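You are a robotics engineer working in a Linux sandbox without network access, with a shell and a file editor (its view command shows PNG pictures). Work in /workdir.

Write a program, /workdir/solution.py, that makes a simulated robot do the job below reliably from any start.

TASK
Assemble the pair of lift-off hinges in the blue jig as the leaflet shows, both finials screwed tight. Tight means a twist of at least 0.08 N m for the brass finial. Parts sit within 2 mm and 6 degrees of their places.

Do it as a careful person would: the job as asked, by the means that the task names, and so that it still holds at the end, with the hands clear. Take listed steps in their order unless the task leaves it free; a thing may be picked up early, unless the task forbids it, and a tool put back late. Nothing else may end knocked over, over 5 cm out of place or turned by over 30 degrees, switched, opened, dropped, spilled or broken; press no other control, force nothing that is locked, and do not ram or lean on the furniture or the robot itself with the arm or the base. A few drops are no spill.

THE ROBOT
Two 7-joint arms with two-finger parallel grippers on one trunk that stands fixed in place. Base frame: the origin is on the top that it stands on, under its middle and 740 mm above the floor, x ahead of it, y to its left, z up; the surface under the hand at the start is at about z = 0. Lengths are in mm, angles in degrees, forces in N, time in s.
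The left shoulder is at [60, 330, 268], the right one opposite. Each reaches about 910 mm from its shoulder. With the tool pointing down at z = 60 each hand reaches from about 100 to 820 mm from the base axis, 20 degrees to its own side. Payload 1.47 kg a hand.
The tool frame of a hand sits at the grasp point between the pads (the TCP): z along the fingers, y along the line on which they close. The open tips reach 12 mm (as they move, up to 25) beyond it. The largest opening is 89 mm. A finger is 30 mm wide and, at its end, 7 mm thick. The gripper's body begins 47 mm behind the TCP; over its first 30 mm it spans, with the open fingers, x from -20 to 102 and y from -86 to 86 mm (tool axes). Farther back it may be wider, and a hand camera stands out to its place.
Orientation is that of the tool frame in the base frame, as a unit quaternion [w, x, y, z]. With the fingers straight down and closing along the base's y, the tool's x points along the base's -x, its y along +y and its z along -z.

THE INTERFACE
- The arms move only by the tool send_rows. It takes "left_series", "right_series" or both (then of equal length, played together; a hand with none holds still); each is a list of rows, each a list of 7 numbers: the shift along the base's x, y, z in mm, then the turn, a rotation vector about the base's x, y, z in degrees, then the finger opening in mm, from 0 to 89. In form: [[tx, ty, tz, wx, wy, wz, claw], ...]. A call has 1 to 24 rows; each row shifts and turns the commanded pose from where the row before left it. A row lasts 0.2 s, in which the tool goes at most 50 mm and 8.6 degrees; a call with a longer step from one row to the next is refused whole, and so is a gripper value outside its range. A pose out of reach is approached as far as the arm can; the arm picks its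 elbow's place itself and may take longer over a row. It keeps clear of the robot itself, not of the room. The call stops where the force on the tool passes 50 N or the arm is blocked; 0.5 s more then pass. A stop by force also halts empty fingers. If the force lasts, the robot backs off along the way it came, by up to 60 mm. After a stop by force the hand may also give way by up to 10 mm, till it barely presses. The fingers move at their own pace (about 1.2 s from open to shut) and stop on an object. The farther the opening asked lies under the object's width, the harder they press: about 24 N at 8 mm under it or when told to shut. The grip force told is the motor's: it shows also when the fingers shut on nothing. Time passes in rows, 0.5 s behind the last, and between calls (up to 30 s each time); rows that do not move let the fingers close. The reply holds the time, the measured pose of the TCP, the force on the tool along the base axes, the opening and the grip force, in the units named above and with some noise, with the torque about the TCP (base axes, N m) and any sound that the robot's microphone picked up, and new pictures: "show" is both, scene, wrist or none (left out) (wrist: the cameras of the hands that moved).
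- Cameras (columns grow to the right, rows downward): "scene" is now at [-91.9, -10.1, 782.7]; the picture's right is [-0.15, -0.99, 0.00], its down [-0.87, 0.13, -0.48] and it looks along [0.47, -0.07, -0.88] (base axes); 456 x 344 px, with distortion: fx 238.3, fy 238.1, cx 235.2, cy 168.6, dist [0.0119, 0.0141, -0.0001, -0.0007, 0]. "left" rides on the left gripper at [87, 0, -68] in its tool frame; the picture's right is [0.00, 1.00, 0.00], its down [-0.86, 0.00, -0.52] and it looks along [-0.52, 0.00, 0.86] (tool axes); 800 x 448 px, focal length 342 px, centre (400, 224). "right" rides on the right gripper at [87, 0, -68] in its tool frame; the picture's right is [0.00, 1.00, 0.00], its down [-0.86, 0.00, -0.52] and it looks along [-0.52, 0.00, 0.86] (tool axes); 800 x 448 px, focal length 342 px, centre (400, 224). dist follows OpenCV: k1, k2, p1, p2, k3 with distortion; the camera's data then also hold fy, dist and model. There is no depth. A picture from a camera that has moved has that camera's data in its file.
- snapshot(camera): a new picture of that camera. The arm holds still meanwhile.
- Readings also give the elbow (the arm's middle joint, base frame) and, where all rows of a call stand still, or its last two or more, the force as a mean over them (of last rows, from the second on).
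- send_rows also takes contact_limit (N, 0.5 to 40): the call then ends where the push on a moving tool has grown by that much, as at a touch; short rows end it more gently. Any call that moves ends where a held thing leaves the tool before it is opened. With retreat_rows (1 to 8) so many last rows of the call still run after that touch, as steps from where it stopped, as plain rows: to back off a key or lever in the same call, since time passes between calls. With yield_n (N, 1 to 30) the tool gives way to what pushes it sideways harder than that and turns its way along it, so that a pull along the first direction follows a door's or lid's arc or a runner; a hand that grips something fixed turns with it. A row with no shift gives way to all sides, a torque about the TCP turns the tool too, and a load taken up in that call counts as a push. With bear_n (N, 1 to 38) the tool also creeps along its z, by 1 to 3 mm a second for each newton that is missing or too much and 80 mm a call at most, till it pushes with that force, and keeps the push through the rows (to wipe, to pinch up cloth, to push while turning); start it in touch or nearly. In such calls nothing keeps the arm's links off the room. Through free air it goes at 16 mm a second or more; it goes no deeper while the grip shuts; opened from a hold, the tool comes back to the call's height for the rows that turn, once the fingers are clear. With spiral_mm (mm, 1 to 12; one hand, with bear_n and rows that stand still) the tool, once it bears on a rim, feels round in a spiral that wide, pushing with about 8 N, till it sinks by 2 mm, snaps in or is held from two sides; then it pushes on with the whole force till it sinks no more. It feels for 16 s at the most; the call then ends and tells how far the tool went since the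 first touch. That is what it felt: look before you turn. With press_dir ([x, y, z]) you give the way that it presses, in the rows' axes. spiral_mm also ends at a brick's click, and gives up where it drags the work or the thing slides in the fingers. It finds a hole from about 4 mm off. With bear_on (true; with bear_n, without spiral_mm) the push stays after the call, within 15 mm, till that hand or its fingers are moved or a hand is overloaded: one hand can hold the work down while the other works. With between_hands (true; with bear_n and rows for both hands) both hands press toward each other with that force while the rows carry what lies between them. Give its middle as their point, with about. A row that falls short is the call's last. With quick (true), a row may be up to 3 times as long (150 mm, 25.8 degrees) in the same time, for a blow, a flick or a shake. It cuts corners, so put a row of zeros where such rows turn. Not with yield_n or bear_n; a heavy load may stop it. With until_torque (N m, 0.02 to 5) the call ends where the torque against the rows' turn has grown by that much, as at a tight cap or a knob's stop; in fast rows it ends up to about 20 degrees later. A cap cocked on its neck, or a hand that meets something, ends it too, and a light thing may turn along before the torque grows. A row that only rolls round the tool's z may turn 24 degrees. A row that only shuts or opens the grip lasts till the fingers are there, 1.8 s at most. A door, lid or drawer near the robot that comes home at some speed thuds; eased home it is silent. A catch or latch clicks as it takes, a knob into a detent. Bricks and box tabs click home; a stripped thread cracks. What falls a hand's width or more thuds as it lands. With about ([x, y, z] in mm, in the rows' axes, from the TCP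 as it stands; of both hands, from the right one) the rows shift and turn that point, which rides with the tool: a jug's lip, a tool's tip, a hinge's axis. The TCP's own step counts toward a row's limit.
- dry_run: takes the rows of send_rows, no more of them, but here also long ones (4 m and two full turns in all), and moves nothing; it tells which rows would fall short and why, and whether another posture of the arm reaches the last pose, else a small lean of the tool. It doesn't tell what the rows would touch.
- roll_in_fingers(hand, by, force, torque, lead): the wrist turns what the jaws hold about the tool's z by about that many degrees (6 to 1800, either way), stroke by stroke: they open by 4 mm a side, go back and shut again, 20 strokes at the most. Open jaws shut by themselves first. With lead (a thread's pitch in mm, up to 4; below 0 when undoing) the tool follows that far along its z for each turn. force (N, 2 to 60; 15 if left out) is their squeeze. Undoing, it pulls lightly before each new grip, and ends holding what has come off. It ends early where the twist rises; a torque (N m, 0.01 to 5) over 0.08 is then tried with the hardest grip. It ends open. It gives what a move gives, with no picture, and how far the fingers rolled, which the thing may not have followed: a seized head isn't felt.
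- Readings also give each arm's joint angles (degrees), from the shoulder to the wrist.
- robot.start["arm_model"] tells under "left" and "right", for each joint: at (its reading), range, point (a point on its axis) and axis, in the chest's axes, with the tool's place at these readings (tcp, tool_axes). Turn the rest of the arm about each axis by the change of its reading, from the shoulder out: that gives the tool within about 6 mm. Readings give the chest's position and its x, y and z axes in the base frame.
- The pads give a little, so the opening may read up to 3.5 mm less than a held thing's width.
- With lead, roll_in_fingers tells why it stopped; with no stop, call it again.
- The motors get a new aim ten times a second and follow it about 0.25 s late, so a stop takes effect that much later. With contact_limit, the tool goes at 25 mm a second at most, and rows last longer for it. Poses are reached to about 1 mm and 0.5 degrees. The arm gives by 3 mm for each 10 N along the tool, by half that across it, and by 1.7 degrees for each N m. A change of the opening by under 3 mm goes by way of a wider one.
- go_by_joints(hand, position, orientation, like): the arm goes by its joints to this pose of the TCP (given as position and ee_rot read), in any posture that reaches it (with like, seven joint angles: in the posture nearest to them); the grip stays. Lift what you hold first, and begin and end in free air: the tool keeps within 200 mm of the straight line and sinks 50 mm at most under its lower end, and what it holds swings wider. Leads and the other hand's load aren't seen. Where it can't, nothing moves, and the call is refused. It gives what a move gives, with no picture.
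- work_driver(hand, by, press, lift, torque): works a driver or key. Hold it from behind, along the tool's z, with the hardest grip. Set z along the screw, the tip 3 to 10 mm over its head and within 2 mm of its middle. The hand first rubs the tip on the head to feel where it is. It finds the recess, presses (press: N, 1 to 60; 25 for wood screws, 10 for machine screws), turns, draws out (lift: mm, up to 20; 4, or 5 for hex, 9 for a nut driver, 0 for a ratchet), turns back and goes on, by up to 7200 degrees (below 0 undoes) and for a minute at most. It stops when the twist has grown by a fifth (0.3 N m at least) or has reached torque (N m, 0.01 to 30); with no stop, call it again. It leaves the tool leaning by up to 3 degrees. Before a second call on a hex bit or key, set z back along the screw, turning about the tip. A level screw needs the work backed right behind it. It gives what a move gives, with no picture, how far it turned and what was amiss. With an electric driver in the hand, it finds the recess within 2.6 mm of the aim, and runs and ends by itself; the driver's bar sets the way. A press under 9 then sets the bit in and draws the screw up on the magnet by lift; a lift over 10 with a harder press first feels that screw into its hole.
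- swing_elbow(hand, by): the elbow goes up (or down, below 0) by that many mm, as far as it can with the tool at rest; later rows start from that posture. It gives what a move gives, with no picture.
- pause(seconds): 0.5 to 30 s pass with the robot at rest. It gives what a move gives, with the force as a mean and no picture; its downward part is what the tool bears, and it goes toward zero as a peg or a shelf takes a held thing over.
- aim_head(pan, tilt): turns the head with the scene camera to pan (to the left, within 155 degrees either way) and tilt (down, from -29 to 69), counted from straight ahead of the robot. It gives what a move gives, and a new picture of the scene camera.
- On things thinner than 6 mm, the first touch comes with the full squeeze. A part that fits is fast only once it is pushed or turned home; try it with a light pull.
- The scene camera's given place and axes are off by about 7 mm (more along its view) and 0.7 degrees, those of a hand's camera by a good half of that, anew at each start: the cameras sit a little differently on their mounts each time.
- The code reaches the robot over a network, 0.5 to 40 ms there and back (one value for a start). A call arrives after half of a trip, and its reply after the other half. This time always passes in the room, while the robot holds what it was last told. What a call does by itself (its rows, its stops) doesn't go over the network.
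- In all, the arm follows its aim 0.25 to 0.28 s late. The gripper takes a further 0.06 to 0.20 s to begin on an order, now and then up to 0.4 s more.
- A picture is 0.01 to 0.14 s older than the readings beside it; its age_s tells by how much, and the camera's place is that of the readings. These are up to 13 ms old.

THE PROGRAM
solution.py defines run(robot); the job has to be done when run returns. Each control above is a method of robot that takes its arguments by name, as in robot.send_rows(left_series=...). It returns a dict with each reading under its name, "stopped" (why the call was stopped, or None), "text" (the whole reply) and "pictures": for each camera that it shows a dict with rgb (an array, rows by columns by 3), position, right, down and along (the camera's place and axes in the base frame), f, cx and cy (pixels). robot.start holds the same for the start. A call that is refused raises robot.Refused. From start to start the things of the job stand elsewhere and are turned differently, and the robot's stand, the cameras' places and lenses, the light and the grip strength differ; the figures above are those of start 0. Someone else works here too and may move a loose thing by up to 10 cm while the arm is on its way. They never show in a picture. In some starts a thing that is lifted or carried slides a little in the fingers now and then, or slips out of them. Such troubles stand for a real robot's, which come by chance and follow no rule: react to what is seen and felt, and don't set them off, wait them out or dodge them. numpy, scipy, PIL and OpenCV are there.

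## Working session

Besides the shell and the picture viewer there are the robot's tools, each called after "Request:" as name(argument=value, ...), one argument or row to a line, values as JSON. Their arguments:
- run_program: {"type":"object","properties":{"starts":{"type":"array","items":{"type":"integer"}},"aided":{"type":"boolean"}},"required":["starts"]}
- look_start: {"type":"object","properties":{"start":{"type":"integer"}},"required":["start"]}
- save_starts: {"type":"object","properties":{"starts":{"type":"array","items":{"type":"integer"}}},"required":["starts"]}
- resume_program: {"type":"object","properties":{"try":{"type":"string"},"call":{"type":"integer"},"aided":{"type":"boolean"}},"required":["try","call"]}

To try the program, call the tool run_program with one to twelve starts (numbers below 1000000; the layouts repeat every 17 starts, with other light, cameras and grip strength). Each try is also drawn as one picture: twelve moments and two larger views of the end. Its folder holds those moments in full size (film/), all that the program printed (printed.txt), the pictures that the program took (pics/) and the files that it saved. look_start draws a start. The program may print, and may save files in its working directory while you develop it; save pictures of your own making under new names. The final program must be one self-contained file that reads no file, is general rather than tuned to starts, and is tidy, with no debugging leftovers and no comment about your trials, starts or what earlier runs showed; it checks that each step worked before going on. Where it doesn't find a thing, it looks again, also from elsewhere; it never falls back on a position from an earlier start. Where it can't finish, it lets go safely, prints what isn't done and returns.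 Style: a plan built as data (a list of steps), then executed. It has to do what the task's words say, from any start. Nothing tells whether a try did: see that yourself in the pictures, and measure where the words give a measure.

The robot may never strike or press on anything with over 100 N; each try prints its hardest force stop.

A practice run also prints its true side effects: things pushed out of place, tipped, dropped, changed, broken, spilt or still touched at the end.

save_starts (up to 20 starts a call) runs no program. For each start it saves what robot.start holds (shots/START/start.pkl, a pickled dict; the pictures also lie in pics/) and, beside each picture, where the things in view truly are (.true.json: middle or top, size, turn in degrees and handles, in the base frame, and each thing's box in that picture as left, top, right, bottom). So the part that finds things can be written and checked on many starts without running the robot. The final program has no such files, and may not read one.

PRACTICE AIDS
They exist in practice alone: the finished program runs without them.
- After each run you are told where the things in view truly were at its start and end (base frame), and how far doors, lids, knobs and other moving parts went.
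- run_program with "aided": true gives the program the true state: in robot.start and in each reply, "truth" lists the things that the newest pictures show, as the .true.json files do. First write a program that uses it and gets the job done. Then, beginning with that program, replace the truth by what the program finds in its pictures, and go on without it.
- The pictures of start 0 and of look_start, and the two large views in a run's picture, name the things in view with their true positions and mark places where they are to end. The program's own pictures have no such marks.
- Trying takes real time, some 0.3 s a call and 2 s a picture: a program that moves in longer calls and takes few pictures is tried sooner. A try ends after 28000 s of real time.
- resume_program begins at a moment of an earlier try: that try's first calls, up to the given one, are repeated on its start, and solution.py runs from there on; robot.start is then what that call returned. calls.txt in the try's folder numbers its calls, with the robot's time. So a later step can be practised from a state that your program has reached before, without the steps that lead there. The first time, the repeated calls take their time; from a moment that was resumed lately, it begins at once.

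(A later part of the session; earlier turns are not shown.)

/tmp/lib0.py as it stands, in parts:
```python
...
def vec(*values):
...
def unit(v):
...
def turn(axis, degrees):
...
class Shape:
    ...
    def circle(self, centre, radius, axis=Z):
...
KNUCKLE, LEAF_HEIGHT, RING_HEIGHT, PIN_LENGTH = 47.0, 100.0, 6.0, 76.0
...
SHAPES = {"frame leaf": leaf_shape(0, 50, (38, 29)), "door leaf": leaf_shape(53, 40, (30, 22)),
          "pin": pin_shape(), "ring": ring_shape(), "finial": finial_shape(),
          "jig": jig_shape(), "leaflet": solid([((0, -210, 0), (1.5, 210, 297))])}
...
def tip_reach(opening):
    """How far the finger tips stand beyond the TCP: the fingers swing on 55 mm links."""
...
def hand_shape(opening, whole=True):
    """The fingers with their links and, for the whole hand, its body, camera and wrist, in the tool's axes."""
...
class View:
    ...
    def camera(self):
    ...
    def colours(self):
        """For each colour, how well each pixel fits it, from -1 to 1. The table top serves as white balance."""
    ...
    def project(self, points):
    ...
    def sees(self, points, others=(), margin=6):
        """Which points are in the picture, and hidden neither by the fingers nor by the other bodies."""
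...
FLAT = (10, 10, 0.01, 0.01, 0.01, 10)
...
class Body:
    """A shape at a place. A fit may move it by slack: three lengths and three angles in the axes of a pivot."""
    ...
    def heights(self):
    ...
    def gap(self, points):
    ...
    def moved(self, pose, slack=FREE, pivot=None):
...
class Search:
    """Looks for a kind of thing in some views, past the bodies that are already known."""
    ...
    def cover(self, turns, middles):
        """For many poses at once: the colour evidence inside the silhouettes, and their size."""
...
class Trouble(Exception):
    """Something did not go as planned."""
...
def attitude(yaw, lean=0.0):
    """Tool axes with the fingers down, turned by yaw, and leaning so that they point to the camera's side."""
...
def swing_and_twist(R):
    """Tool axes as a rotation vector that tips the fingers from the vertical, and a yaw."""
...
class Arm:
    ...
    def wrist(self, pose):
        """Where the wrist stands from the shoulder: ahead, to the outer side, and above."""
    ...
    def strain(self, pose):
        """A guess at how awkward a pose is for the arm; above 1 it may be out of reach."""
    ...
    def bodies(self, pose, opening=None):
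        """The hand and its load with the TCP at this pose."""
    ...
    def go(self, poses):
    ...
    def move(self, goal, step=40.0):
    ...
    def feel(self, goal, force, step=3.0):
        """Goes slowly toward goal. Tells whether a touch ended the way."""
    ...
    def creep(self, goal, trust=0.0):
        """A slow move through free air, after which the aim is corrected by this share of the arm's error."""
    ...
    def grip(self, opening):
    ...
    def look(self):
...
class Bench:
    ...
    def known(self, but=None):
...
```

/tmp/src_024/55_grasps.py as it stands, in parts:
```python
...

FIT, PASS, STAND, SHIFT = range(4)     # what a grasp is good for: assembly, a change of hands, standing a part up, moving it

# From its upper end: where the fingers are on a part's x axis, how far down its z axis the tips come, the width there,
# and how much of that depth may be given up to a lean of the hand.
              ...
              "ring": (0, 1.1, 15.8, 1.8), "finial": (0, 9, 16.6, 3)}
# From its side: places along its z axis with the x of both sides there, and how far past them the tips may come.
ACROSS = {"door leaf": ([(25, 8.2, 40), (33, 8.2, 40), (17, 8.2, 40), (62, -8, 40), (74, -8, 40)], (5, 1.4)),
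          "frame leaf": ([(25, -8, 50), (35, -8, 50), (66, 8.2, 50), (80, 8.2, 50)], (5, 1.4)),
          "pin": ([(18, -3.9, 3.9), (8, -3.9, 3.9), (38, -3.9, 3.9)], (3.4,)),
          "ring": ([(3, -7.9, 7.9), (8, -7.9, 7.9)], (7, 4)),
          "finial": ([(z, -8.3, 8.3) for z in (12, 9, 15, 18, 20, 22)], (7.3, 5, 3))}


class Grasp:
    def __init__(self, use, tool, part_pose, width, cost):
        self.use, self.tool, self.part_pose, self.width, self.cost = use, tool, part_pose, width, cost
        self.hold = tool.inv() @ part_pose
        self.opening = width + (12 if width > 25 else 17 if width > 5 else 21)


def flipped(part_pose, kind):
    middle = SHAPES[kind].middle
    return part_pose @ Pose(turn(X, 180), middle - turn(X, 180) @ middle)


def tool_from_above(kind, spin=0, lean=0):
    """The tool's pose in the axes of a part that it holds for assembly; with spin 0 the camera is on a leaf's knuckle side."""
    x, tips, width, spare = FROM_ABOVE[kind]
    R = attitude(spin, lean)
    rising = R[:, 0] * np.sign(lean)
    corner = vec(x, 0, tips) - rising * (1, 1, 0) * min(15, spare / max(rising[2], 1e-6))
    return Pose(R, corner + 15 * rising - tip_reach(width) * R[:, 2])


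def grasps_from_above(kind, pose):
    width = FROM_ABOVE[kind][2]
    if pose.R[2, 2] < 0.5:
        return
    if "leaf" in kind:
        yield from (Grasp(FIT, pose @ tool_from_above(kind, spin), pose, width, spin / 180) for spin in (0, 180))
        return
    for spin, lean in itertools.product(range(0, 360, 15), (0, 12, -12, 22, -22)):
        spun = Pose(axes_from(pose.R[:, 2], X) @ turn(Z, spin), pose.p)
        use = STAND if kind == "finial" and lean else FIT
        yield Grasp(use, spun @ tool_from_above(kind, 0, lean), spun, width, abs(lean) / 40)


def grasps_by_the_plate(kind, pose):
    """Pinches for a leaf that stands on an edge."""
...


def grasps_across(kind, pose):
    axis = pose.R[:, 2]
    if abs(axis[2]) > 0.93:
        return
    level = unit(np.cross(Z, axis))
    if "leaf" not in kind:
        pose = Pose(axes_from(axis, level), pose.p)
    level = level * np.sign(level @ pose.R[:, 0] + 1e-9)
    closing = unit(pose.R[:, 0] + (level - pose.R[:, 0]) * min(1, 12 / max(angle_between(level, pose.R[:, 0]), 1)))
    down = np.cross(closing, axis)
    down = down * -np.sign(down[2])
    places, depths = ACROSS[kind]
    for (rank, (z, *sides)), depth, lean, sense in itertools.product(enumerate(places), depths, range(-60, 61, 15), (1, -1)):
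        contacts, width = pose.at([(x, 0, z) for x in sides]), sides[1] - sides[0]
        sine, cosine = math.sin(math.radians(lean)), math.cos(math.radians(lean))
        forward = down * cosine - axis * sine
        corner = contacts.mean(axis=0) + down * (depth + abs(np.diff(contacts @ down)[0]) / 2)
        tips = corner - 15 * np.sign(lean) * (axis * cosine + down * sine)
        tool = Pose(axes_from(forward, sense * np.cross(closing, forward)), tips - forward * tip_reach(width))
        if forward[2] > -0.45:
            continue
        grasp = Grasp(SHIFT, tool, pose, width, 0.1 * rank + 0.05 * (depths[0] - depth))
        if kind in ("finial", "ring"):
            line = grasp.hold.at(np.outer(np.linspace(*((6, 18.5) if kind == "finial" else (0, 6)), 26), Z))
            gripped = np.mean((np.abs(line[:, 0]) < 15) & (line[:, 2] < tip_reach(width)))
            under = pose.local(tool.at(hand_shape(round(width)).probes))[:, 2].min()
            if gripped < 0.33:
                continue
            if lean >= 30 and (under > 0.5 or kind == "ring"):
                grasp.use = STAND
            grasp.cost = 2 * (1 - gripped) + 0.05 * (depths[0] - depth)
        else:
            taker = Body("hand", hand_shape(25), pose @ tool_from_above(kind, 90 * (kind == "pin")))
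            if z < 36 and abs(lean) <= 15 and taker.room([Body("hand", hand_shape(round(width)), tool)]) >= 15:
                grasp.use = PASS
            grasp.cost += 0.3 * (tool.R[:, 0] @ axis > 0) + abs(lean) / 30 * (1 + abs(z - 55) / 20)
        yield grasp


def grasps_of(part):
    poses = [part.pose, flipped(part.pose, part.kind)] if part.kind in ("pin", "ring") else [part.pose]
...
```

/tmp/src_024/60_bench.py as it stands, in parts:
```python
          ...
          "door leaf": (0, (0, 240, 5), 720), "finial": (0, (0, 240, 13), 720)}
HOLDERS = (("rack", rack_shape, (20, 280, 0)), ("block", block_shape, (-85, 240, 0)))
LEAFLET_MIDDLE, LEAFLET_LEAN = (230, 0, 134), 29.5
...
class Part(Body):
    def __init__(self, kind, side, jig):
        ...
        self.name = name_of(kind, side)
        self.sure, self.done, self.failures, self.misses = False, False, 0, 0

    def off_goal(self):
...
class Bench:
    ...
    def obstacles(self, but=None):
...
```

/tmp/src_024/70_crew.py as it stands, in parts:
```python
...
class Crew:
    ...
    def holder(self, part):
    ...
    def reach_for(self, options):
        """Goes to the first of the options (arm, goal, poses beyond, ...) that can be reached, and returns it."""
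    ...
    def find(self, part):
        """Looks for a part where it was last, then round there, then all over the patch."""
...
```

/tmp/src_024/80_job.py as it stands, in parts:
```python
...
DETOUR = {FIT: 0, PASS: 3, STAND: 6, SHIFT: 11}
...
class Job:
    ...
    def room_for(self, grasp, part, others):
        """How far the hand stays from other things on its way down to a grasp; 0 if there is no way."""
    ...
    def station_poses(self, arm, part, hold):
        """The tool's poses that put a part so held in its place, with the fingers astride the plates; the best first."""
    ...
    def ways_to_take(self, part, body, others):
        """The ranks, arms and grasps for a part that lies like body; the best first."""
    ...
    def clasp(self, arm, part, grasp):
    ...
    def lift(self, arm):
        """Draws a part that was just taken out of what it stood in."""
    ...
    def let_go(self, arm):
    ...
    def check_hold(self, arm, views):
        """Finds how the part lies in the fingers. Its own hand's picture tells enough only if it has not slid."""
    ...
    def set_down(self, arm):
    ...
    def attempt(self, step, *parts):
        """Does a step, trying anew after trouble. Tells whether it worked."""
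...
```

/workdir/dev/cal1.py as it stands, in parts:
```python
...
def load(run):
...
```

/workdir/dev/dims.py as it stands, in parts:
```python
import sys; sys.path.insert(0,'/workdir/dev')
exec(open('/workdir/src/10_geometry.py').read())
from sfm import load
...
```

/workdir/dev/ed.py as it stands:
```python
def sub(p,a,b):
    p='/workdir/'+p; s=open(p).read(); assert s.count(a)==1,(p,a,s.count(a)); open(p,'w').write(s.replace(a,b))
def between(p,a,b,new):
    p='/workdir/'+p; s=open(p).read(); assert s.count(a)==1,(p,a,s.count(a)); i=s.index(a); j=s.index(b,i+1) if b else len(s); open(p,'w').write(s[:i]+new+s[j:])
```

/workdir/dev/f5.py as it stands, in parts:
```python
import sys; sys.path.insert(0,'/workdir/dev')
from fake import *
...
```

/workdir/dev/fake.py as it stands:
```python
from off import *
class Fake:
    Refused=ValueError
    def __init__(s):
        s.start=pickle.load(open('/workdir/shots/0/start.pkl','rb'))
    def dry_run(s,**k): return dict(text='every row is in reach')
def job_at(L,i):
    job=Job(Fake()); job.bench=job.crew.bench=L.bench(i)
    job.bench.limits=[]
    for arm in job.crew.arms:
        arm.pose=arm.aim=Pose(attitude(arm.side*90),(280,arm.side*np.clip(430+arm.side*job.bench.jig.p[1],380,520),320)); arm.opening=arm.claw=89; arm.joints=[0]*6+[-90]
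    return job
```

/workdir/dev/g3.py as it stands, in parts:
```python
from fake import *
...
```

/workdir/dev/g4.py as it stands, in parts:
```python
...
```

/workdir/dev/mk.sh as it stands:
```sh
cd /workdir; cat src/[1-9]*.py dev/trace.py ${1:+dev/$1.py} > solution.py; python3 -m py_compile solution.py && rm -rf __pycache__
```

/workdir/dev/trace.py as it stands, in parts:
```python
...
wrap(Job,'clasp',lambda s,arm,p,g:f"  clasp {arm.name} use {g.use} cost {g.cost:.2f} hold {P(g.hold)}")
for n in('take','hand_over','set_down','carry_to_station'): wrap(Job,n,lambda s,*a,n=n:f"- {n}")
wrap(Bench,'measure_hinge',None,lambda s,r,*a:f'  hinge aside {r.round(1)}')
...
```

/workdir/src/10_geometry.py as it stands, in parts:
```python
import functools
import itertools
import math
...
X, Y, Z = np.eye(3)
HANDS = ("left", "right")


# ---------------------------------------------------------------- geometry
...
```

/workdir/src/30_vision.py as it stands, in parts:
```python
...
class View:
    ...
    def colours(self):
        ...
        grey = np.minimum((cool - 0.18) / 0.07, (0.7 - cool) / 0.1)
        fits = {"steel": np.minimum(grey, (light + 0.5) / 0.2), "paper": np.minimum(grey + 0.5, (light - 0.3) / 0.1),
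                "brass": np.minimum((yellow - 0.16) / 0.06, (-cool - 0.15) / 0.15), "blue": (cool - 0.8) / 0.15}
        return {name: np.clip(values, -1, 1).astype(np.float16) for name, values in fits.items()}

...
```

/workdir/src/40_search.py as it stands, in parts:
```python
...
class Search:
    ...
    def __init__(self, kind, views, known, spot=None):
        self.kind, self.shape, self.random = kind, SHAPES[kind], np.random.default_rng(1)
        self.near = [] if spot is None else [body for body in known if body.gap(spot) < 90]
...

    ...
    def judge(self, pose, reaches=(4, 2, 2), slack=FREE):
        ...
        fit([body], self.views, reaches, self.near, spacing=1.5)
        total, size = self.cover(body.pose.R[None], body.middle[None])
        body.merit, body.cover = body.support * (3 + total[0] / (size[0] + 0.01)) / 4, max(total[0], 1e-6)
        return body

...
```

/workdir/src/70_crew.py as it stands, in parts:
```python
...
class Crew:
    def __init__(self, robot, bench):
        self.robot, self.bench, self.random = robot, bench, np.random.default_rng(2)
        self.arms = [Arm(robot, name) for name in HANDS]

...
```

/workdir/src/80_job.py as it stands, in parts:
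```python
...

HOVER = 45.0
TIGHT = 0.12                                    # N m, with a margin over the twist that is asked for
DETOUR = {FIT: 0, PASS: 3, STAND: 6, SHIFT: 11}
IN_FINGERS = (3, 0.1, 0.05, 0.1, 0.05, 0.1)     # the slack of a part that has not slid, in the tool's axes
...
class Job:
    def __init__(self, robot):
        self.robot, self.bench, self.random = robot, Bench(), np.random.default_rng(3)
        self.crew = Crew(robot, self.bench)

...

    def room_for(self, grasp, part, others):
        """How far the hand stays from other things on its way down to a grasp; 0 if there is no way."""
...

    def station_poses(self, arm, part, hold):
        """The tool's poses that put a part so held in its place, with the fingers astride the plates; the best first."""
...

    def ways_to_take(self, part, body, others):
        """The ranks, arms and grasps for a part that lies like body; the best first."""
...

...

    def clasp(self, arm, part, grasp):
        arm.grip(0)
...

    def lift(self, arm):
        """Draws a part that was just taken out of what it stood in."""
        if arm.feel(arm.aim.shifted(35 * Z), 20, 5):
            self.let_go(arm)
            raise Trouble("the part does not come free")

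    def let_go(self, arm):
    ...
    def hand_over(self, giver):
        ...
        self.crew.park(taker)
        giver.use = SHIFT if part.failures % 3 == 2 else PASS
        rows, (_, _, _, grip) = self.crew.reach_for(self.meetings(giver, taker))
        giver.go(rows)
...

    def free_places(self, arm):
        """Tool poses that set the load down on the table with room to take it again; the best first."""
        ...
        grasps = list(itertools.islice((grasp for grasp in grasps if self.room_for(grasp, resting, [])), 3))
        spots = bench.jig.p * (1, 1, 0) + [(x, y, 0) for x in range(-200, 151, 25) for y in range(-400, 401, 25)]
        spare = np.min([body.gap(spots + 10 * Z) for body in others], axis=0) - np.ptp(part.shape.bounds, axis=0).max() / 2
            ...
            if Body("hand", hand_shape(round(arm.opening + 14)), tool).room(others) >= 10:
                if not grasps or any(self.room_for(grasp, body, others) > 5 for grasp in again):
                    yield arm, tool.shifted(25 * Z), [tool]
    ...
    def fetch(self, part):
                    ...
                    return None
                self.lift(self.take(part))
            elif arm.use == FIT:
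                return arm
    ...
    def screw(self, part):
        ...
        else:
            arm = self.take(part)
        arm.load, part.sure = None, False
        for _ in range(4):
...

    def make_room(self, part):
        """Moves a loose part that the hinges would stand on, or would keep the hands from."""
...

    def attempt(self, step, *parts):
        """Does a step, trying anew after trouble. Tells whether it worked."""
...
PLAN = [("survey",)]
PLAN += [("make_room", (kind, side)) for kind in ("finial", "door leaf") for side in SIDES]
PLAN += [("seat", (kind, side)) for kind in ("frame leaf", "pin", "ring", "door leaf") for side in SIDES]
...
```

View /tmp/m.png

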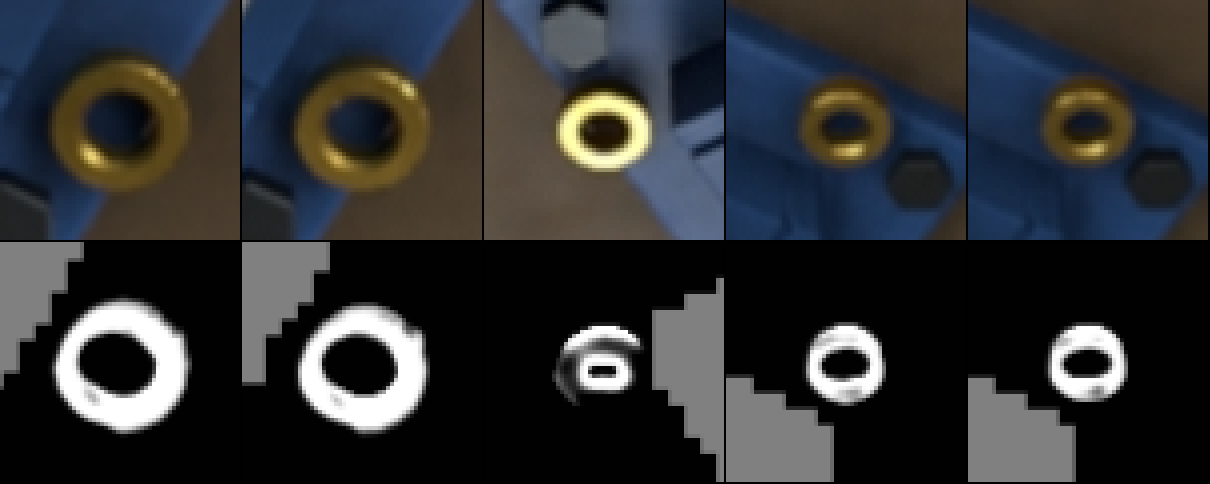

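```bash
cd /workdir && cat > /tmp/e.py <<'E'
import sys; sys.path.insert(0,'/workdir/dev')
from ed import *
sub('src/30_vision.py','''        fits = {"steel": np.minimum(grey, (light + 0.5) / 0.2), "paper": np.minimum(grey + 0.5, (light - 0.3) / 0.1),
                "brass": np.minimum((yellow - 0.16) / 0.06, (-cool - 0.15) / 0.15), "blue": (cool - 0.8) / 0.15}
''','''        warm_or_glaring = np.maximum((-cool - 0.15) / 0.15, (light - 0.7) / 0.2)
        fits = {"steel": np.minimum(grey, (light + 0.5) / 0.2), "paper": np.minimum(grey + 0.5, (light - 0.3) / 0.1),
                "brass": np.minimum((yellow - 0.16) / 0.06, warm_or_glaring), "blue": (cool - 0.8) / 0.15}
''')
E
python3 /tmp/e.py; python3 dev/g3.py | tail -12; python3 dev/g4.py
```

```text
[297.9  51.3  13. ] 64 0 ring mid [298.2  50.3  13.3] tilt 52.7 az -44 sup 0.54 merit 0.45 0.29 -3.9
[297.2  51.6  11.7] 113 0 ring mid [297.7  50.9  12.9] tilt 122.6 az 151 sup 0.50 merit 0.41 0.27 -4.0
[298.2  50.3  12.9] 0 10 ring mid [298.3  49.9  12.9] tilt 0.0 az 133 sup 0.70 merit 0.55 0.14 0.7
[298.2  50.3  17.9] 90 10 ring mid [297.8  50.   17.9] tilt 90.0 az -42 sup 0.42 merit 0.33 0.1 0.7
[297.7  50.9  12.9] 0 10 ring mid [298.3  49.9  12.9] tilt 0.0 az 128 sup 0.70 merit 0.55 0.14 0.7
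ring mid [298.3  49.9  12.9] tilt 0.0 az 128 sup 0.70 merit 0.55
[298.7  50.   12. ] 0 10 ring mid [298.2  49.9  12. ] tilt 0.0 az 77 sup 0.63 merit 0.49 0.14 -0.2
[298.7  50.   12.5] 0 10 ring mid [298.2  49.9  12.5] tilt 0.0 az 151 sup 0.64 merit 0.51 0.15 0.3
[298.7  50.   13. ] 0 10 ring mid [298.3  49.9  13. ] tilt 0.0 az 104 sup 0.71 merit 0.56 0.14 0.8
[298.7  50.   13.5] 0 10 ring mid [298.4  49.9  13.5] tilt 0.0 az 179 sup 0.75 merit 0.58 0.11 1
[298.7  50.   14. ] 0 10 ring mid [298.5  49.9  14. ] tilt 0.0 az -63 sup 0.75 merit 0.59 0.15 1
[298.7  50.   13. ] 0 0 ring mid [298.4  49.9  13.5] tilt 0.3 az -163 sup 0.75 merit 0.58 0.12 1
```

```bash
cd /workdir && cat >> dev/g4.py <<'E'
v=L.view(33); c=v.project(vec(298.4,50,16)).round().astype(int); print(v.rgb[c[1],c[0]-12:c[0]+1], np.median(v.rgb.reshape(-1,3),axis=0), v.colours['brass'][c[1],c[0]-12:c[0]+1])
S=Search('ring',L.views(31,32,33),b.known(p),vec(298,50,13))
for k in range(3):
    T=Search('ring',[S.views[k]],b.known(p),vec(298,50,13)); print(T.views[0].index,T.cover(np.eye(3)[None],vec(298.4,49.9,13.4)[None]),T.cover(turn(turn(Z,46)@X,52)[None],vec(298.2,50.3,13.3)[None]))
E
python3 dev/g4.py
```

```text
[[ 83  74  45]
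 [158 151 100]
 [245 240 169]
 [255 255 175]
 [255 255 172]
 [245 242 163]
 [153 148  86]
 [ 57  50  11]
 [ 45  36  15]
 [ 56  46  35]
 [ 42  32  23]
 [ 30  20  11]
 [ 32  22  12]] [86. 75. 61.] [-0.72 -0.37 -0.36 -0.19 -0.06  0.06  0.18  1.    1.   -1.   -1.   -1.   -1.  ]
31 (array([0.19]), array([0.56])) (array([0.22]), array([0.53]))
33 (array([-0.07]), array([0.2])) (array([0.02]), array([0.16]))
32 (array([0.01]), array([0.26])) (array([0.05]), array([0.2]))
```

```bash
cd /workdir && cat > dev/g5.py <<'E'
from fake import *
L=Log('024_start0'); b=L.bench(34); p=b.parts['ring',1]
S=Search('ring',L.views(31,32,33),b.known(p),vec(298,50,13))
ims=[]
for v,m in zip(S.views,S.maps):
    pts,ar=SHAPES['ring'].skin; P_=pts+vec(298.4,49.9,10.4); w=ar@unit(v.camera.p-P_[0])
    im=cv2.resize(np.dstack([(m*127+128).astype(np.uint8)]*3),None,fx=8,fy=8,interpolation=0)
    for q,k in zip((v.project(P_)+.5)*8,w):
        if k>0: cv2.circle(im,(int(q[0]),int(q[1])),int(1+k*600),(0,0,255),-1)
    c=v.project(vec(298.4,50,13))*8
    ims.append(cv2.getRectSubPix(im,(400,400),(float(c[0]),float(c[1]))))
mosaic(ims,cols=3)
E
python3 dev/g5.py
```

```text
(no output)
```

View /tmp/m.png

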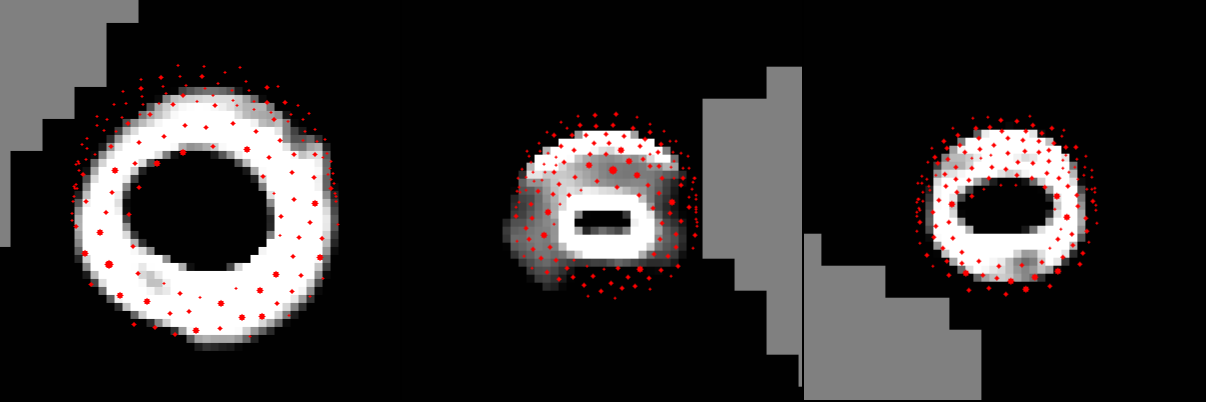

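```bash
cd /workdir && cat > /tmp/e.py <<'E'
import sys; sys.path.insert(0,'/workdir/dev')
from ed import *
sub('src/40_search.py',"""        total, size = self.cover(body.pose.R[None], body.middle[None])
        body.merit, body.cover = body.support * (3 + total[0] / (size[0] + 0.01)) / 4, max(total[0], 1e-6)
""","""        (total,), (size,) = self.cover(body.pose.R[None], body.middle[None])
        body.merit, body.cover = body.support * (3 + total / (size + 0.01)) / 4, max(total, size / 2)
""")
between('src/55_grasps.py',"FIT, PASS, STAND, SHIFT = range(4)","# From its upper end",'''# What a grasp is good for: assembly, a change of hands, standing a part up, moving it, or only pushing it along.
FIT, PASS, STAND, SHIFT, PUSH = range(5)
HOVER = 45.0

''')
between('src/55_grasps.py',"# From its side:","def flipped(",'''# From its side: places along its z axis with the x of both sides there, and how far past them the tips may come.
ACROSS = {"door leaf": ([(25, 8.2, 40), (33, 8.2, 40), (17, 8.2, 40)], (5, 1.4)),
          "frame leaf": ([(25, -8, 50), (35, -8, 50)], (5, 1.4)),
          "pin": ([(18, -3.9, 3.9), (8, -3.9, 3.9)], (3.4,)),
          "ring": ([(3, -7.9, 7.9), (8, -7.9, 7.9)], (7, 4)),
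          "finial": ([(z, -8.3, 8.3) for z in (12, 9, 15, 18, 20, 22)], (7.3, 5, 3))}
# Anyhow: two corners between which the middle of a pinch may lie, the axis along which the fingers shut, and the width.
PINCHES = {"door leaf": [((24, 0, 10), (24, 0, 36), X, 31.8), ((16, 0, 60), (16, 0, 90), X, 48),
                         ((24, 0, 10), (36, 0, 90), Y, 3), ((0, -3, 76.5), (0, 3, 76.5), Z, KNUCKLE)],
           "frame leaf": [((29, 0, 64), (29, 0, 90), X, 41.8), ((21, 0, 10), (21, 0, 40), X, 58),
                          ((24, 0, 10), (46, 0, 90), Y, 3), ((0, -3, 23.5), (0, 3, 23.5), Z, KNUCKLE)],
           "pin": [((0, 0, 4), (0, 0, 72), X, 7.8), ((0, 0, 38), (0, 0, 38), Z, PIN_LENGTH)],
           "ring": [((0, 0, 2), (0, 0, 4), X, 15.8), ((0, 0, 3), (6, 0, 3), Z, RING_HEIGHT)],
           "finial": [((0, 0, 8), (0, 0, 19), X, 16.6)]}


class Grasp:
    """The tool's pose at a part, for fingers that shut to width there; or for shut ones that go on by stroke."""

    def __init__(self, use, tool, part_pose, width, cost, play=None, stroke=None):
        self.use, self.tool, self.part_pose, self.width, self.cost, self.stroke = use, tool, part_pose, width, cost, stroke
        self.hold = tool.inv() @ part_pose
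        self.opening = min(width + (play if play is not None else 12 if width > 25 else 17 if width > 5 else 21), 89)
        self.up = Z if use == PUSH else steepest(tool.R[:, 1])

    def above(self, height):
        return self.tool.shifted(height * self.up)

    def room(self, part, others):
        """How far the hand stays from other things on its way; 0 if there is no way."""
        way = [(self.opening, self.above(height), 2.5) for height in (3.5, 10, 18, 30, HOVER)]
        if self.use == PUSH:
            way += [(0, self.above(1).shifted(share * self.stroke), None) for share in (0, 0.25, 0.5, 0.75, 1)]
        else:
            way.append((self.width, self.above(3.5), None))
        room = 8.0
        for opening, pose, spare in way:
            hand = Body("hand", hand_shape(round(opening)), pose)
            room = hand.room(others, room)
            if room < 2 or hand.heights.min() < 2 or spare and hand.room([part], spare) < spare:
                return 0
        return room


def steepest(normal):
    """The way up within the plane that has this normal."""
    return unit(Z - normal * normal[2] + 1e-6 * X)


def levelled(direction):
    """A direction, tipped toward the level by as much as the fingers put up with."""
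    level = unit(direction * (1, 1, 0) + 1e-6 * X)
    return unit(direction + (level - direction) * min(1, 12 / max(angle_between(level, direction), 1)))


''')
between('src/55_grasps.py',"def grasps_by_the_plate(",None,'''def grasps_across(kind, pose):
    """Grasps from the side after which a part can be stood up, or be taken by the other hand."""
    axis = pose.R[:, 2]
    if abs(axis[2]) > 0.93:
        return
    if "leaf" not in kind:
        pose = Pose(axes_from(axis, np.cross(Z, axis)), pose.p)
    closing = levelled(pose.R[:, 0])
    down = unit(np.cross(closing, axis))
    down = down * -np.sign(down[2])
    places, depths = ACROSS[kind]
    leans = (30, 45, 60) if kind in ("finial", "ring") else (0, 15, -15)
    for (rank, (z, *sides)), depth, lean, sense in itertools.product(enumerate(places), depths, leans, (1, -1)):
        contacts, width = pose.at([(x, 0, z) for x in sides]), sides[1] - sides[0]
        sine, cosine = math.sin(math.radians(lean)), math.cos(math.radians(lean))
        forward = down * cosine - axis * sine
        corner = contacts.mean(axis=0) + down * (depth + abs(np.diff(contacts @ down)[0]) / 2)
        tips = corner - 15 * np.sign(lean) * (axis * cosine + down * sine)
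        tool = Pose(axes_from(forward, sense * np.cross(closing, forward)), tips - forward * tip_reach(width))
        hand, cost = Body("hand", hand_shape(round(width)), tool), 0.05 * (depths[0] - depth)
        if forward[2] > -0.45:
            continue
        if kind in ("finial", "ring"):
            line = tool.local(pose.at(np.outer(np.linspace(*((6, 18.5) if kind == "finial" else (0, 6)), 26), Z)))
            gripped = np.mean((np.abs(line[:, 0]) < 15) & (line[:, 2] < tip_reach(width)))
            if gripped >= 0.33 and (kind == "ring" or pose.local(tool.at(hand.shape.probes))[:, 2].min() > 0.5):
                yield Grasp(STAND, tool, pose, width, cost + 2 * (1 - gripped))
        elif hand.room([Body("hand", hand_shape(25), pose @ tool_from_above(kind, 90 * (kind == "pin")))]) >= 15:
            cost += 0.1 * rank + 0.3 * (tool.R[:, 0] @ axis > 0) + abs(lean) / 30 * (1 + abs(z - 55) / 20)
            yield Grasp(PASS, tool, pose, width, cost)


def useful_grasps(part):
    poses = [part.pose, flipped(part.pose, part.kind)] if part.kind in ("pin", "ring") else [part.pose]
    return [grasp for pose in poses for family in (grasps_from_above, grasps_across) for grasp in family(part.kind, pose)]


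def pinches(part):
    """Grasps of all sorts, drawn at random, that get a part out of a tight spot."""
    for _ in range(2000):
        lo, hi, axis, width = PINCHES[part.kind][RANDOM.integers(len(PINCHES[part.kind]))]
        pose = part.pose @ Pose(turn(Z, 0 if "leaf" in part.kind else RANDOM.uniform(0, 360)))
        across, contact = pose.R @ axis, pose.at(lo + np.subtract(hi, lo) * RANDOM.random(3))
        skew, lean, aside, depth, play = RANDOM.uniform((-12, -55, -12, 1.4, 7), (12, 55, 12, 8 if width > 5 else 20, 17))
        closing = turn(Z, skew * (width < 20)) @ levelled(across)
        forward = turn(closing, lean) @ -steepest(closing)
        if forward[2] < -0.5:
            R = axes_from(forward, RANDOM.choice((1, -1)) * np.cross(closing, forward))
            tool = Pose(R, contact + R @ (aside, 0, depth + abs(across @ forward) * width / 2 - tip_reach(width)))
            cost = 5 / min(depth, 15 - abs(aside)) + 6 / play + norm(contact - part.middle) / 40 + abs(skew) / 30
            yield Grasp(SHIFT, tool, pose, width, cost + 3 * abs(closing[2]) * (width > 7), play)


def pushes(part, others):
    """Strokes of the shut fingers, drawn at random, that slide a part into the open."""
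    points, areas = part.shape.skin
    points, normals, now = part.pose.at(points), unit(areas) @ part.pose.R.T, part.room(others)
    for bearing in range(0, 360, 15):
        way, ends = turn(Z, bearing) @ X, []
        for length in range(5, 71, 5):
            room = part.moved(part.pose.shifted(length * way)).room(others, 20)
            if room < min(now, 1) - 1.5:
                break
            ends += [(length / 50 + (20 - room) / 5, length)] * (room > now + 3)
        facing = points[normals @ way < -0.5]
        for point in RANDOM.choice(facing, 24) if ends and len(facing) else ():
            (cost, length), (aside, lower) = min(ends, key=lambda end: end[0] + 2 * RANDOM.random()), RANDOM.uniform((-12, 0), (12, 6))
            R = attitude(bearing + 90 * RANDOM.integers(4) + RANDOM.normal(0, 15), RANDOM.choice((0, 0, 20, -20)))
            hand = Body("hand", hand_shape(0), Pose(R, point + aside * np.cross(Z, way) - tip_reach(0) * R[:, 2]))
            hand.pose = hand.pose.shifted((max(point[2] - lower, 1.3) - hand.heights.min()) * Z)
            backs = np.arange(0, 45, 1.5)
            gaps = hand.gap(part.pose.at(part.shape.probes) + backs[:, None, None] * way)
            clear = np.argmax(gaps.min(axis=1) > 3.5)
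            bite = gaps[max(clear - 6, 0)]
            if clear and bite.min() < -1.5:
                lever = np.cross(way, part.pose.at(part.shape.probes[bite < -1]).mean(axis=0) - part.middle)[2]
                yield Grasp(PUSH, hand.pose.shifted(-backs[clear] * way), part.pose, 0, cost + abs(lever) / 12 - 5 / bite.min(),
                            0, (length + 4) * way)
''')
sub('src/10_geometry.py','HANDS = ("left", "right")\n','HANDS = ("left", "right")\nRANDOM = np.random.default_rng(0)\n')
sub('src/40_search.py',"self.kind, self.shape, self.random = kind, SHAPES[kind], np.random.default_rng(1)","self.kind, self.shape = kind, SHAPES[kind]")
sub('src/70_crew.py',"self.robot, self.bench, self.random = robot, bench, np.random.default_rng(2)","self.robot, self.bench = robot, bench")
sub('src/80_job.py',"self.robot, self.bench, self.random = robot, Bench(), np.random.default_rng(3)","self.robot, self.bench = robot, Bench()")
import re
for f in ('40_search','70_crew','80_job'):
    p=f'/workdir/src/{f}.py'; s=open(p).read().replace('self.random','RANDOM'); open(p,'w').write(s)
sub('src/80_job.py',"HOVER = 45.0\n","")
sub('src/80_job.py',"DETOUR = {FIT: 0, PASS: 3, STAND: 6, SHIFT: 11}","DETOUR = {FIT: 0, PASS: 3, STAND: 6, SHIFT: 10, PUSH: 10}")
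between('src/80_job.py',"    def room_for(self, grasp","    def station_poses","")
between('src/80_job.py',"    def ways_to_take(self","    def clasp(",'''    def ways_to_take(self, part, grasps, others):
        """The ranks, arms and grasps that there is room for; the best first."""
        options, ways = [], []
        for grasp in grasps:
            rank = DETOUR[grasp.use] + 4 * part.fumbles[grasp.use] + grasp.cost + 0.4 * part.failures * RANDOM.random()
            ranks = [(rank + arm.strain(grasp.tool) + norm(arm.wrist(grasp.tool)) / 500
                      + (grasp.use == FIT and arm.strain(self.station_poses(arm, part, grasp.hold)[0])), arm)
                     for arm in self.crew.arms]
            options.append((min(rank for rank, _ in ranks), ranks, grasp))
        for _, ranks, grasp in sorted(options, key=lambda option: option[0]):
            room = len(ways) < 60 and grasp.room(part, others)
            ways += [(rank + 5 / room, arm, grasp) for rank, arm in ranks if room]
        return sorted(ways, key=lambda way: way[0])

    def approach(self, part, worst):
        """Brings a hand over the best grasp. Returns the arm and the grasp."""
        others = self.bench.obstacles(part)
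        ways = self.ways_to_take(part, [grasp for grasp in useful_grasps(part) if grasp.use <= worst], others)
        if worst == PUSH and (not ways or ways[0][0] > DETOUR[SHIFT] + 2):
            ways += self.ways_to_take(part, pinches(part), others) + self.ways_to_take(part, pushes(part, others), others)
        ways.sort(key=lambda way: way[0])
        part.fumbles.update(grasp.use for _, _, grasp in ways[:1])
        rows, (arm, _, _, grasp) = self.crew.reach_for((arm, grasp.above(HOVER), [grasp.tool], grasp) for _, arm, grasp in ways)
        arm.grip(grasp.opening)
        arm.go(rows)
        return arm, grasp

    def look_again(self, arm, part):
        """Checks from above a part that it is still there. Returns the small move that the picture adds to its pose."""
        view, known = arm.look(), self.bench.known(part)
        if view.sees(part.pose.at(part.shape.skin[0]), known).mean() < 0.4:
            return Pose()
        seen = Search(part.kind, [view], known, part.middle).confirm(part.pose, FLAT)
        if seen.merit < 0.35 or norm(seen.middle - part.middle) > 4:
            raise Trouble(f"the {part.name} is not where it was")
        return seen.pose @ part.pose.inv()

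    def take(self, part, worst=PUSH):
        """Shuts a hand on the part where it lies, or pushes it to where that can be done. Returns the arm."""
        arm, grasp = self.approach(part, worst)
        part.sure, change = False, self.look_again(arm, part)
        grasp.tool, part.pose = Pose(grasp.tool.R, change.at(grasp.tool.p)), change @ grasp.part_pose
        hand = Body("hand", hand_shape(round(grasp.width)), grasp.above(-3))
        grazing = grasp.use in (PASS, STAND, SHIFT) and hand.room([self.bench.table, *self.bench.fixtures]) < -0.5
        arm.creep(grasp.above(18), 0.8)
        arm.creep(grasp.above(6), 0.4)
        if arm.feel(grasp.above(-4 * grazing), 6, 1.5):
            if arm.pose.p[2] > grasp.tool.p[2] + 4:
                raise Trouble(f"the fingers met something on their way to the {part.name}")
            arm.move(arm.aim.shifted(0.6 * (tip_reach(grasp.width) - tip_reach(grasp.opening)) * Z))
        if grasp.use == PUSH:
            arm.feel(arm.aim.shifted(grasp.stroke), 12, 3)
            part.pose = part.pose.shifted(arm.pose.p - grasp.tool.p)
            arm.move(arm.aim.shifted(-4 * unit(grasp.stroke)))
        else:
            self.clasp(arm, part, grasp)
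        if grasp.use == FIT:
            self.check_hold(arm, [arm.look()])
        return arm

''')
sub('src/80_job.py','''        """Draws a part that was just taken out of what it stood in."""
        if arm.feel(arm.aim.shifted(35 * Z), 20, 5):
            self.let_go(arm)
            raise Trouble("the part does not come free")
''','''        """Raises the hand, and draws what it has just taken out of what that stood in."""
        if arm.feel(arm.aim.shifted(35 * Z), 20, 5):
            self.let_go(arm)
            raise Trouble("the part does not come free")

    def pick_up(self, part):
        self.lift(self.take(part))
        part.fumbles.clear()
''')
between('src/80_job.py',"    def free_places(self, arm):","        spots = bench",'''    def laid_down(self, arm):
        """The load, turned to rest on the table as far as the hand can lean for it, with its middle over the origin."""
        part, axis = arm.load, arm.load.pose.R[:, 2]
        upright = arm.use in (FIT, STAND) or part.kind == "ring" or part.kind == "finial" and axis[2] > 0.9
        spin = to_rotvec(rotation_between(axis, Z * np.sign(axis[2] + (arm.use != SHIFT)) if upright else axis * (1, 1, 0)))
        for share in (1, 0.8, 0.6, 0.4, 0.2, 0):
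            R = from_rotvec(share * spin) @ part.pose.R
            if (R @ arm.hold.R.T)[2, 2] < -0.45:
                break
        resting = part.moved(Pose(R, -R @ part.shape.middle))
        return part.moved(resting.pose.shifted(-min(body.heights.min() for body in arm.bodies(resting.pose @ arm.hold.inv())) * Z))

    def free_places(self, arm):
        """Tool poses that set the load down on the table with room to take it again; the best first."""
        part, bench, resting = arm.load, self.bench, self.laid_down(arm)
        others = bench.obstacles(part) + bench.hinges()
        grasps = sorted(useful_grasps(resting), key=lambda grasp: DETOUR[grasp.use] + grasp.cost)
        grasps = list(itertools.islice((grasp for grasp in grasps if grasp.room(resting, [])), 3))
''')
sub('src/80_job.py',"any(self.room_for(grasp, body, others) > 5 for grasp in again)","any(grasp.room(body, others) > 6 for grasp in again)")
sub('src/80_job.py',"""                self.lift(self.take(part))
            elif arm.use == FIT:""","""                self.pick_up(part)
            elif arm.use == FIT:""")
sub('src/80_job.py',"            arm = self.take(part)\n","            arm = self.take(part, FIT)\n")
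between('src/80_job.py',"    def make_room(self, part):","    def attempt(",'''    def in_the_way(self, part):
        """Tells whether a loose part lies against another, or where the hinges leave too little room to take it."""
        bench, hinges = self.bench, self.bench.hinges()
        later = [body for body in bench.obstacles(part) if not isinstance(body, Part) or body.kind in LOOSE] + hinges
        rooms = (grasp.room(part, later) for _, _, grasp in self.ways_to_take(part, useful_grasps(part), later)[:10])
        return part.room(hinges + [other for other in bench.parts.values() if other is not part]) < 8 or max(rooms, default=0) < 3

    def make_room(self, part):
        for _ in range(5):
            if self.crew.holder(part):
                self.set_down(self.crew.holder(part))
            if not part.sure:
                self.crew.find(part)
            if not self.in_the_way(part):
                return
            self.pick_up(part)
        raise Trouble(f"the {part.name} stays in the way")

''')
sub('src/80_job.py','for kind in ("finial", "door leaf") for side','for kind in LOOSE for side')
sub('src/60_bench.py',"HOLDERS = (",'LOOSE = ("finial", "door leaf")\nHOLDERS = (')
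sub('src/60_bench.py',"        self.sure, self.done, self.failures, self.misses = False, False, 0, 0\n","""        self.sure, self.done = False, False      # whether its pose is known, and whether it is assembled
        self.failures, self.misses = 0, 0        # how often a step with it went wrong, and how often it did not enter
        self.fumbles = collections.Counter()     # how often each sort of grasp was tried where it lies
""")
sub('src/10_geometry.py',"import functools\n","import collections\nimport functools\n")
sub('src/80_job.py',"        giver.use = SHIFT if part.failures % 3 == 2 else PASS\n","        giver.use = SHIFT                 # if this goes wrong, the part is laid down and taken anew\n")
sub('dev/trace.py',"for n in('take',","""wrap(Job,'approach',None,lambda s,r,p,w:f"  approach {r[0].name} use {r[1].use} cost {r[1].cost:.1f} open {r[1].opening:.0f} stroke {r[1].stroke} room {r[1].room(p,s.bench.obstacles(p)):.1f}")
for n in('take',""")
E
python3 /tmp/e.py; cat > dev/g6.py <<'E'
from fake import *
for run,i,key in [('024_start0',34,('ring',1)),('024_start2',100,('finial',-1)),('024_start2',13,('finial',-1)),('024_start13',50,('door leaf',-1)),('024_start13',13,('door leaf',-1)),('024_start13',80,('door leaf',-1)),('024_start10',30,('door leaf',-1)),('024_start10',100,('door leaf',-1))]:
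    L=Log(run); job=job_at(L,i); b=job.bench; p=b.parts[key]
    if key[0]=='ring': p.pose=Pose(None,(298.4,50,10))
    o=b.obstacles(p); print('==',run,i,B(p),'in way',job.in_the_way(p))
    for name,G in (('useful',lambda:useful_grasps(p)),('pinch',lambda:pinches(p)),('push',lambda:pushes(p,o))):
        t=time.time(); G=list(G()); t1=time.time(); W=job.ways_to_take(p,G,o); print(name,len(G),len(W),f'{t1-t:.1f}s {time.time()-t1:.1f}s')
        for r,a,g in W[:2]: print(f'    {r:.1f} {a.name} use {g.use} w {g.width} open {g.opening:.0f} cost {g.cost:.1f} room {g.room(p,o):.1f} tips {g.tool.at((0,0,25)).round()} lean {norm(swing_and_twist(g.tool.R)[0]):.0f} yaw {swing_and_twist(g.tool.R)[1]:.0f} stroke {g.stroke}')
E
python3 dev/g6.py
```

```text
== 024_start0 34 ring mid [298.4  50.   13. ] tilt 0.0 az 0 sup 0.00 merit 0.00 in way True
useful 120 0 0.0s 0.6s
pinch 974 0 0.3s 3.6sTraceback (most recent call last):
  File "/workdir/dev/g6.py", line 7, in <module>
    t=time.time(); G=list(G()); t1=time.time(); W=job.ways_to_take(p,G,o); print(name,len(G),len(W),f'{t1-t:.1f}s {time.time()-t1:.1f}s')
                     ~~~~^^^^^
  File "/tmp/lib0.py", line 988, in pushes
    ends += [(length / 50 + (20 - room) / 5, length)] * (room > now + 3)
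            ~~~~~~~~~~~~~~~~~~~~~~~~~~~~~~~~~~~~~~~~~~^~~~~~~~~~~~~~~~~~
TypeError: can't multiply sequence by non-int of type 'numpy.bool'
```

```bash
cd /workdir && cat > /tmp/e.py <<'E'
import sys; sys.path.insert(0,'/workdir/dev')
from ed import *
sub('src/55_grasps.py',"            ends += [(length / 50 + (20 - room) / 5, length)] * (room > now + 3)\n","            if room > now + 3:\n                ends.append((length / 50 + (20 - room) / 5, length))\n")
E
python3 /tmp/e.py; python3 dev/g6.py
```

```text
== 024_start0 34 ring mid [298.4  50.   13. ] tilt 0.0 az 0 sup 0.00 merit 0.00 in way True
useful 120 0 0.0s 0.5s
pinch 974 0 0.3s 3.3s
push 139 0 0.6s 0.5s
== 024_start2 100 finial mid [321.8 -77.   22.4] tilt 48.0 az -108 sup 0.00 merit 0.00 in way True
useful 122 0 0.0s 0.5s
pinch 1975 0 0.4s 9.3s
push 121 0 0.7s 0.6s
== 024_start2 13 finial mid [322.4 -77.1  21.7] tilt 47.9 az -109 sup 0.00 merit 0.00 in way True
useful 122 0 0.0s 0.4s
pinch 1976 4 0.4s 5.7s
    15.6 left use 3 w 16.6 open 33 cost 2.2 room 2.1 tips [323. -82.  23.] lean 51 yaw 92 stroke None
    15.7 left use 3 w 16.6 open 25 cost 2.4 room 2.1 tips [322. -70.  18.] lean 2 yaw 88 stroke None
push 103 16 0.6s 0.6s
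    15.3 right use 4 w 0 open 0 cost 3.9 room 8.0 tips [352. -72.  22.] lean 0 yaw 176 stroke [-69.   0.   0.]
    15.5 left use 4 w 0 open 0 cost 3.9 room 8.0 tips [352. -72.  22.] lean 0 yaw 176 stroke [-69.   0.   0.]
== 024_start13 50 door leaf mid [ 283.7 -172.2   10.9] tilt 95.2 az 158 sup 0.00 merit 0.00 in way True
useful 20 0 0.0s 0.1s
pinch 1484 0 0.3s 5.2s
push 0 0 0.2s 0.0s
== 024_start13 13 door leaf mid [ 284.2 -172.1   10.1] tilt 94.7 az 158 sup 0.00 merit 0.00 in way True
useful 20 0 0.0s 0.1s
pinch 1515 0 0.3s 5.0s
push 0 0 0.1s 0.0s
== 024_start13 80 door leaf mid [ 283.5 -173.6    6.1] tilt 89.9 az 150 sup 0.00 merit 0.00 in way True
useful 20 0 0.1s 0.1s
pinch 1500 0 0.3s 5.2s
push 14 0 0.2s 0.1s
== 024_start10 30 door leaf mid [215.9  15.    6. ] tilt 90.0 az -100 sup 0.00 merit 0.00 in way True
useful 20 0 0.0s 0.1s
pinch 1503 60 0.3s 4.5s
    14.2 right use 3 w 47.0 open 63 cost 2.2 room 4.7 tips [216. -12.   8.] lean 26 yaw 170 stroke None
    14.3 left use 3 w 47.0 open 63 cost 2.2 room 4.7 tips [216. -12.   8.] lean 26 yaw 170 stroke None
push 10 18 0.2s 0.2s
    16.9 left use 4 w 0 open 0 cost 5.7 room 8.0 tips [213.  87.   1.] lean 0 yaw 75 stroke [ -0. -49.   0.]
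    17.3 left use 4 w 0 open 0 cost 6.0 room 8.0 tips [216.  79.   1.] lean 0 yaw 178 stroke [ -0. -64.   0.]
== 024_start10 100 door leaf mid [221.5  16.5   5.7] tilt 89.9 az -103 sup 0.00 merit 0.00 in way True
useful 20 0 0.0s 0.1s
pinch 1504 6 0.3s 6.6s
    15.9 right use 3 w 47.0 open 64 cost 3.6 room 3.7 tips [236. -14.   7.] lean 13 yaw -13 stroke None
    16.3 left use 3 w 47.0 open 64 cost 3.6 room 3.7 tips [236. -14.   7.] lean 13 yaw -13 stroke None
push 104 2 1.3s 0.6s
    18.9 left use 4 w 0 open 0 cost 7.1 room 7.5 tips [214.  82.   1.] lean 0 yaw 2 stroke [ -8.8  -32.84   0.  ]
    19.1 right use 4 w 0 open 0 cost 7.1 room 7.5 tips [214.  82.   1.] lean 0 yaw 2 stroke [ -8.8  -32.84   0.  ]
```

```bash
cd /workdir && cat >> dev/off.py <<'E'
def plan_view(bodies,centre,half=110,scale=3,extra=()):
    im=np.full((2*half*scale,2*half*scale,3),255,np.uint8)
    def px(p): return ((np.c_[centre[1]-p[:,1],centre[0]-p[:,0]]+half)*scale).astype(int)
    for b,col in [(b,None) for b in bodies]+list(extra):
        sh=b.shape
        if col is None:
            for lo,hi in sh.boxes:
                c=b.pose.at([(x,y,z) for x in(lo[0],hi[0]) for y in(lo[1],hi[1]) for z in(lo[2],hi[2])]); g=int(max(230-c[:,2].max()*4,60))
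                h=cv2.convexHull(px(c)); cv2.fillConvexPoly(im,h,(g,g,g)); cv2.polylines(im,[h],True,(0,0,0))
        if col is not None or sh.rods:
            p=b.pose.at(sh.probes); p=p[p[:,2]<(45 if b.kind=='hand' else 400)]
            for q in px(p): cv2.circle(im,tuple(map(int,q)),1,col or (0,0,0),-1)
    return im
E
cat > dev/g7.py <<'E'
from fake import *
ims=[]
for run,i,key in [('024_start13',13,('door leaf',-1)),('024_start13',80,('door leaf',-1))]:
    L=Log(run); job=job_at(L,i); b=job.bench; p=b.parts[key]; o=b.obstacles(p); print(p.room(o),p.pose.R,p.pose.p)
    for a in range(0,360,15): print(a,[round(p.moved(p.pose.shifted(l*turn(Z,a)@X)).room(o,20)) for l in range(5,71,5)]) if 100<a<200 else 0
    ims.append(plan_view(b.known(p)[3:],p.middle,100,3,[(p,(0,0,255))]))
mosaic(ims,cols=2)
E
python3 dev/g7.py
```

```text
0.5798298528166725 [[-0.36 -0.13 -0.92]
 [-0.92 -0.1   0.38]
 [-0.14  0.99 -0.08]] [ 336.17 -176.25   16.38]
105 [-1, -3, -3, -1, -1, -1, -1, -2, -2, -3, -6, -5, -4, -2]
120 [0, -2, -3, -3, -1, -1, -1, -1, -2, -2, 0, 1, 2, 3]
135 [1, -1, -2, -3, -3, -3, -2, -3, -1, 2, 4, 5, 8, 11]
150 [1, 1, 0, 0, 0, -1, -1, -1, 4, 6, 8, 8, 10, 12]
165 [0, -1, -1, -2, -2, -3, -3, -3, -3, -4, -4, -5, -6, -5]
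180 [-1, -2, -3, -5, -7, -8, -9, -9, -9, -10, -10, -11, -11, -12]
195 [-2, -4, -7, -7, -8, -8, -9, -9, -9, -10, -10, -11, -11, -11]
-0.18504397736755873 [[-0.5  -0.08 -0.86]
 [-0.85 -0.14  0.51]
 [-0.16  0.99  0.  ]] [ 334.62 -185.31    8.54]
105 [-2, -3, -3, -4, -4, -4, -4, -4, -4, -4, -4, -4, -4, -4]
120 [-2, -3, -3, -3, -4, -4, -4, -4, -4, -4, -4, -4, -4, -2]
135 [-1, -2, -2, -3, -3, -4, -4, -4, -4, -1, 2, 6, 9, 13]
150 [0, 0, 0, 0, 0, 0, 0, 0, 0, 0, 0, 1, 3, 6]
165 [-1, -1, -2, -3, -3, -3, -3, -3, -3, -3, -3, -4, -4, -4]
180 [-1, -3, -3, -3, -3, -3, -3, -3, -3, -3, -3, -4, -6, -7]
195 [-1, -3, -3, -3, -3, -3, -3, -3, -3, -3, -5, -8, -8, -8]
```

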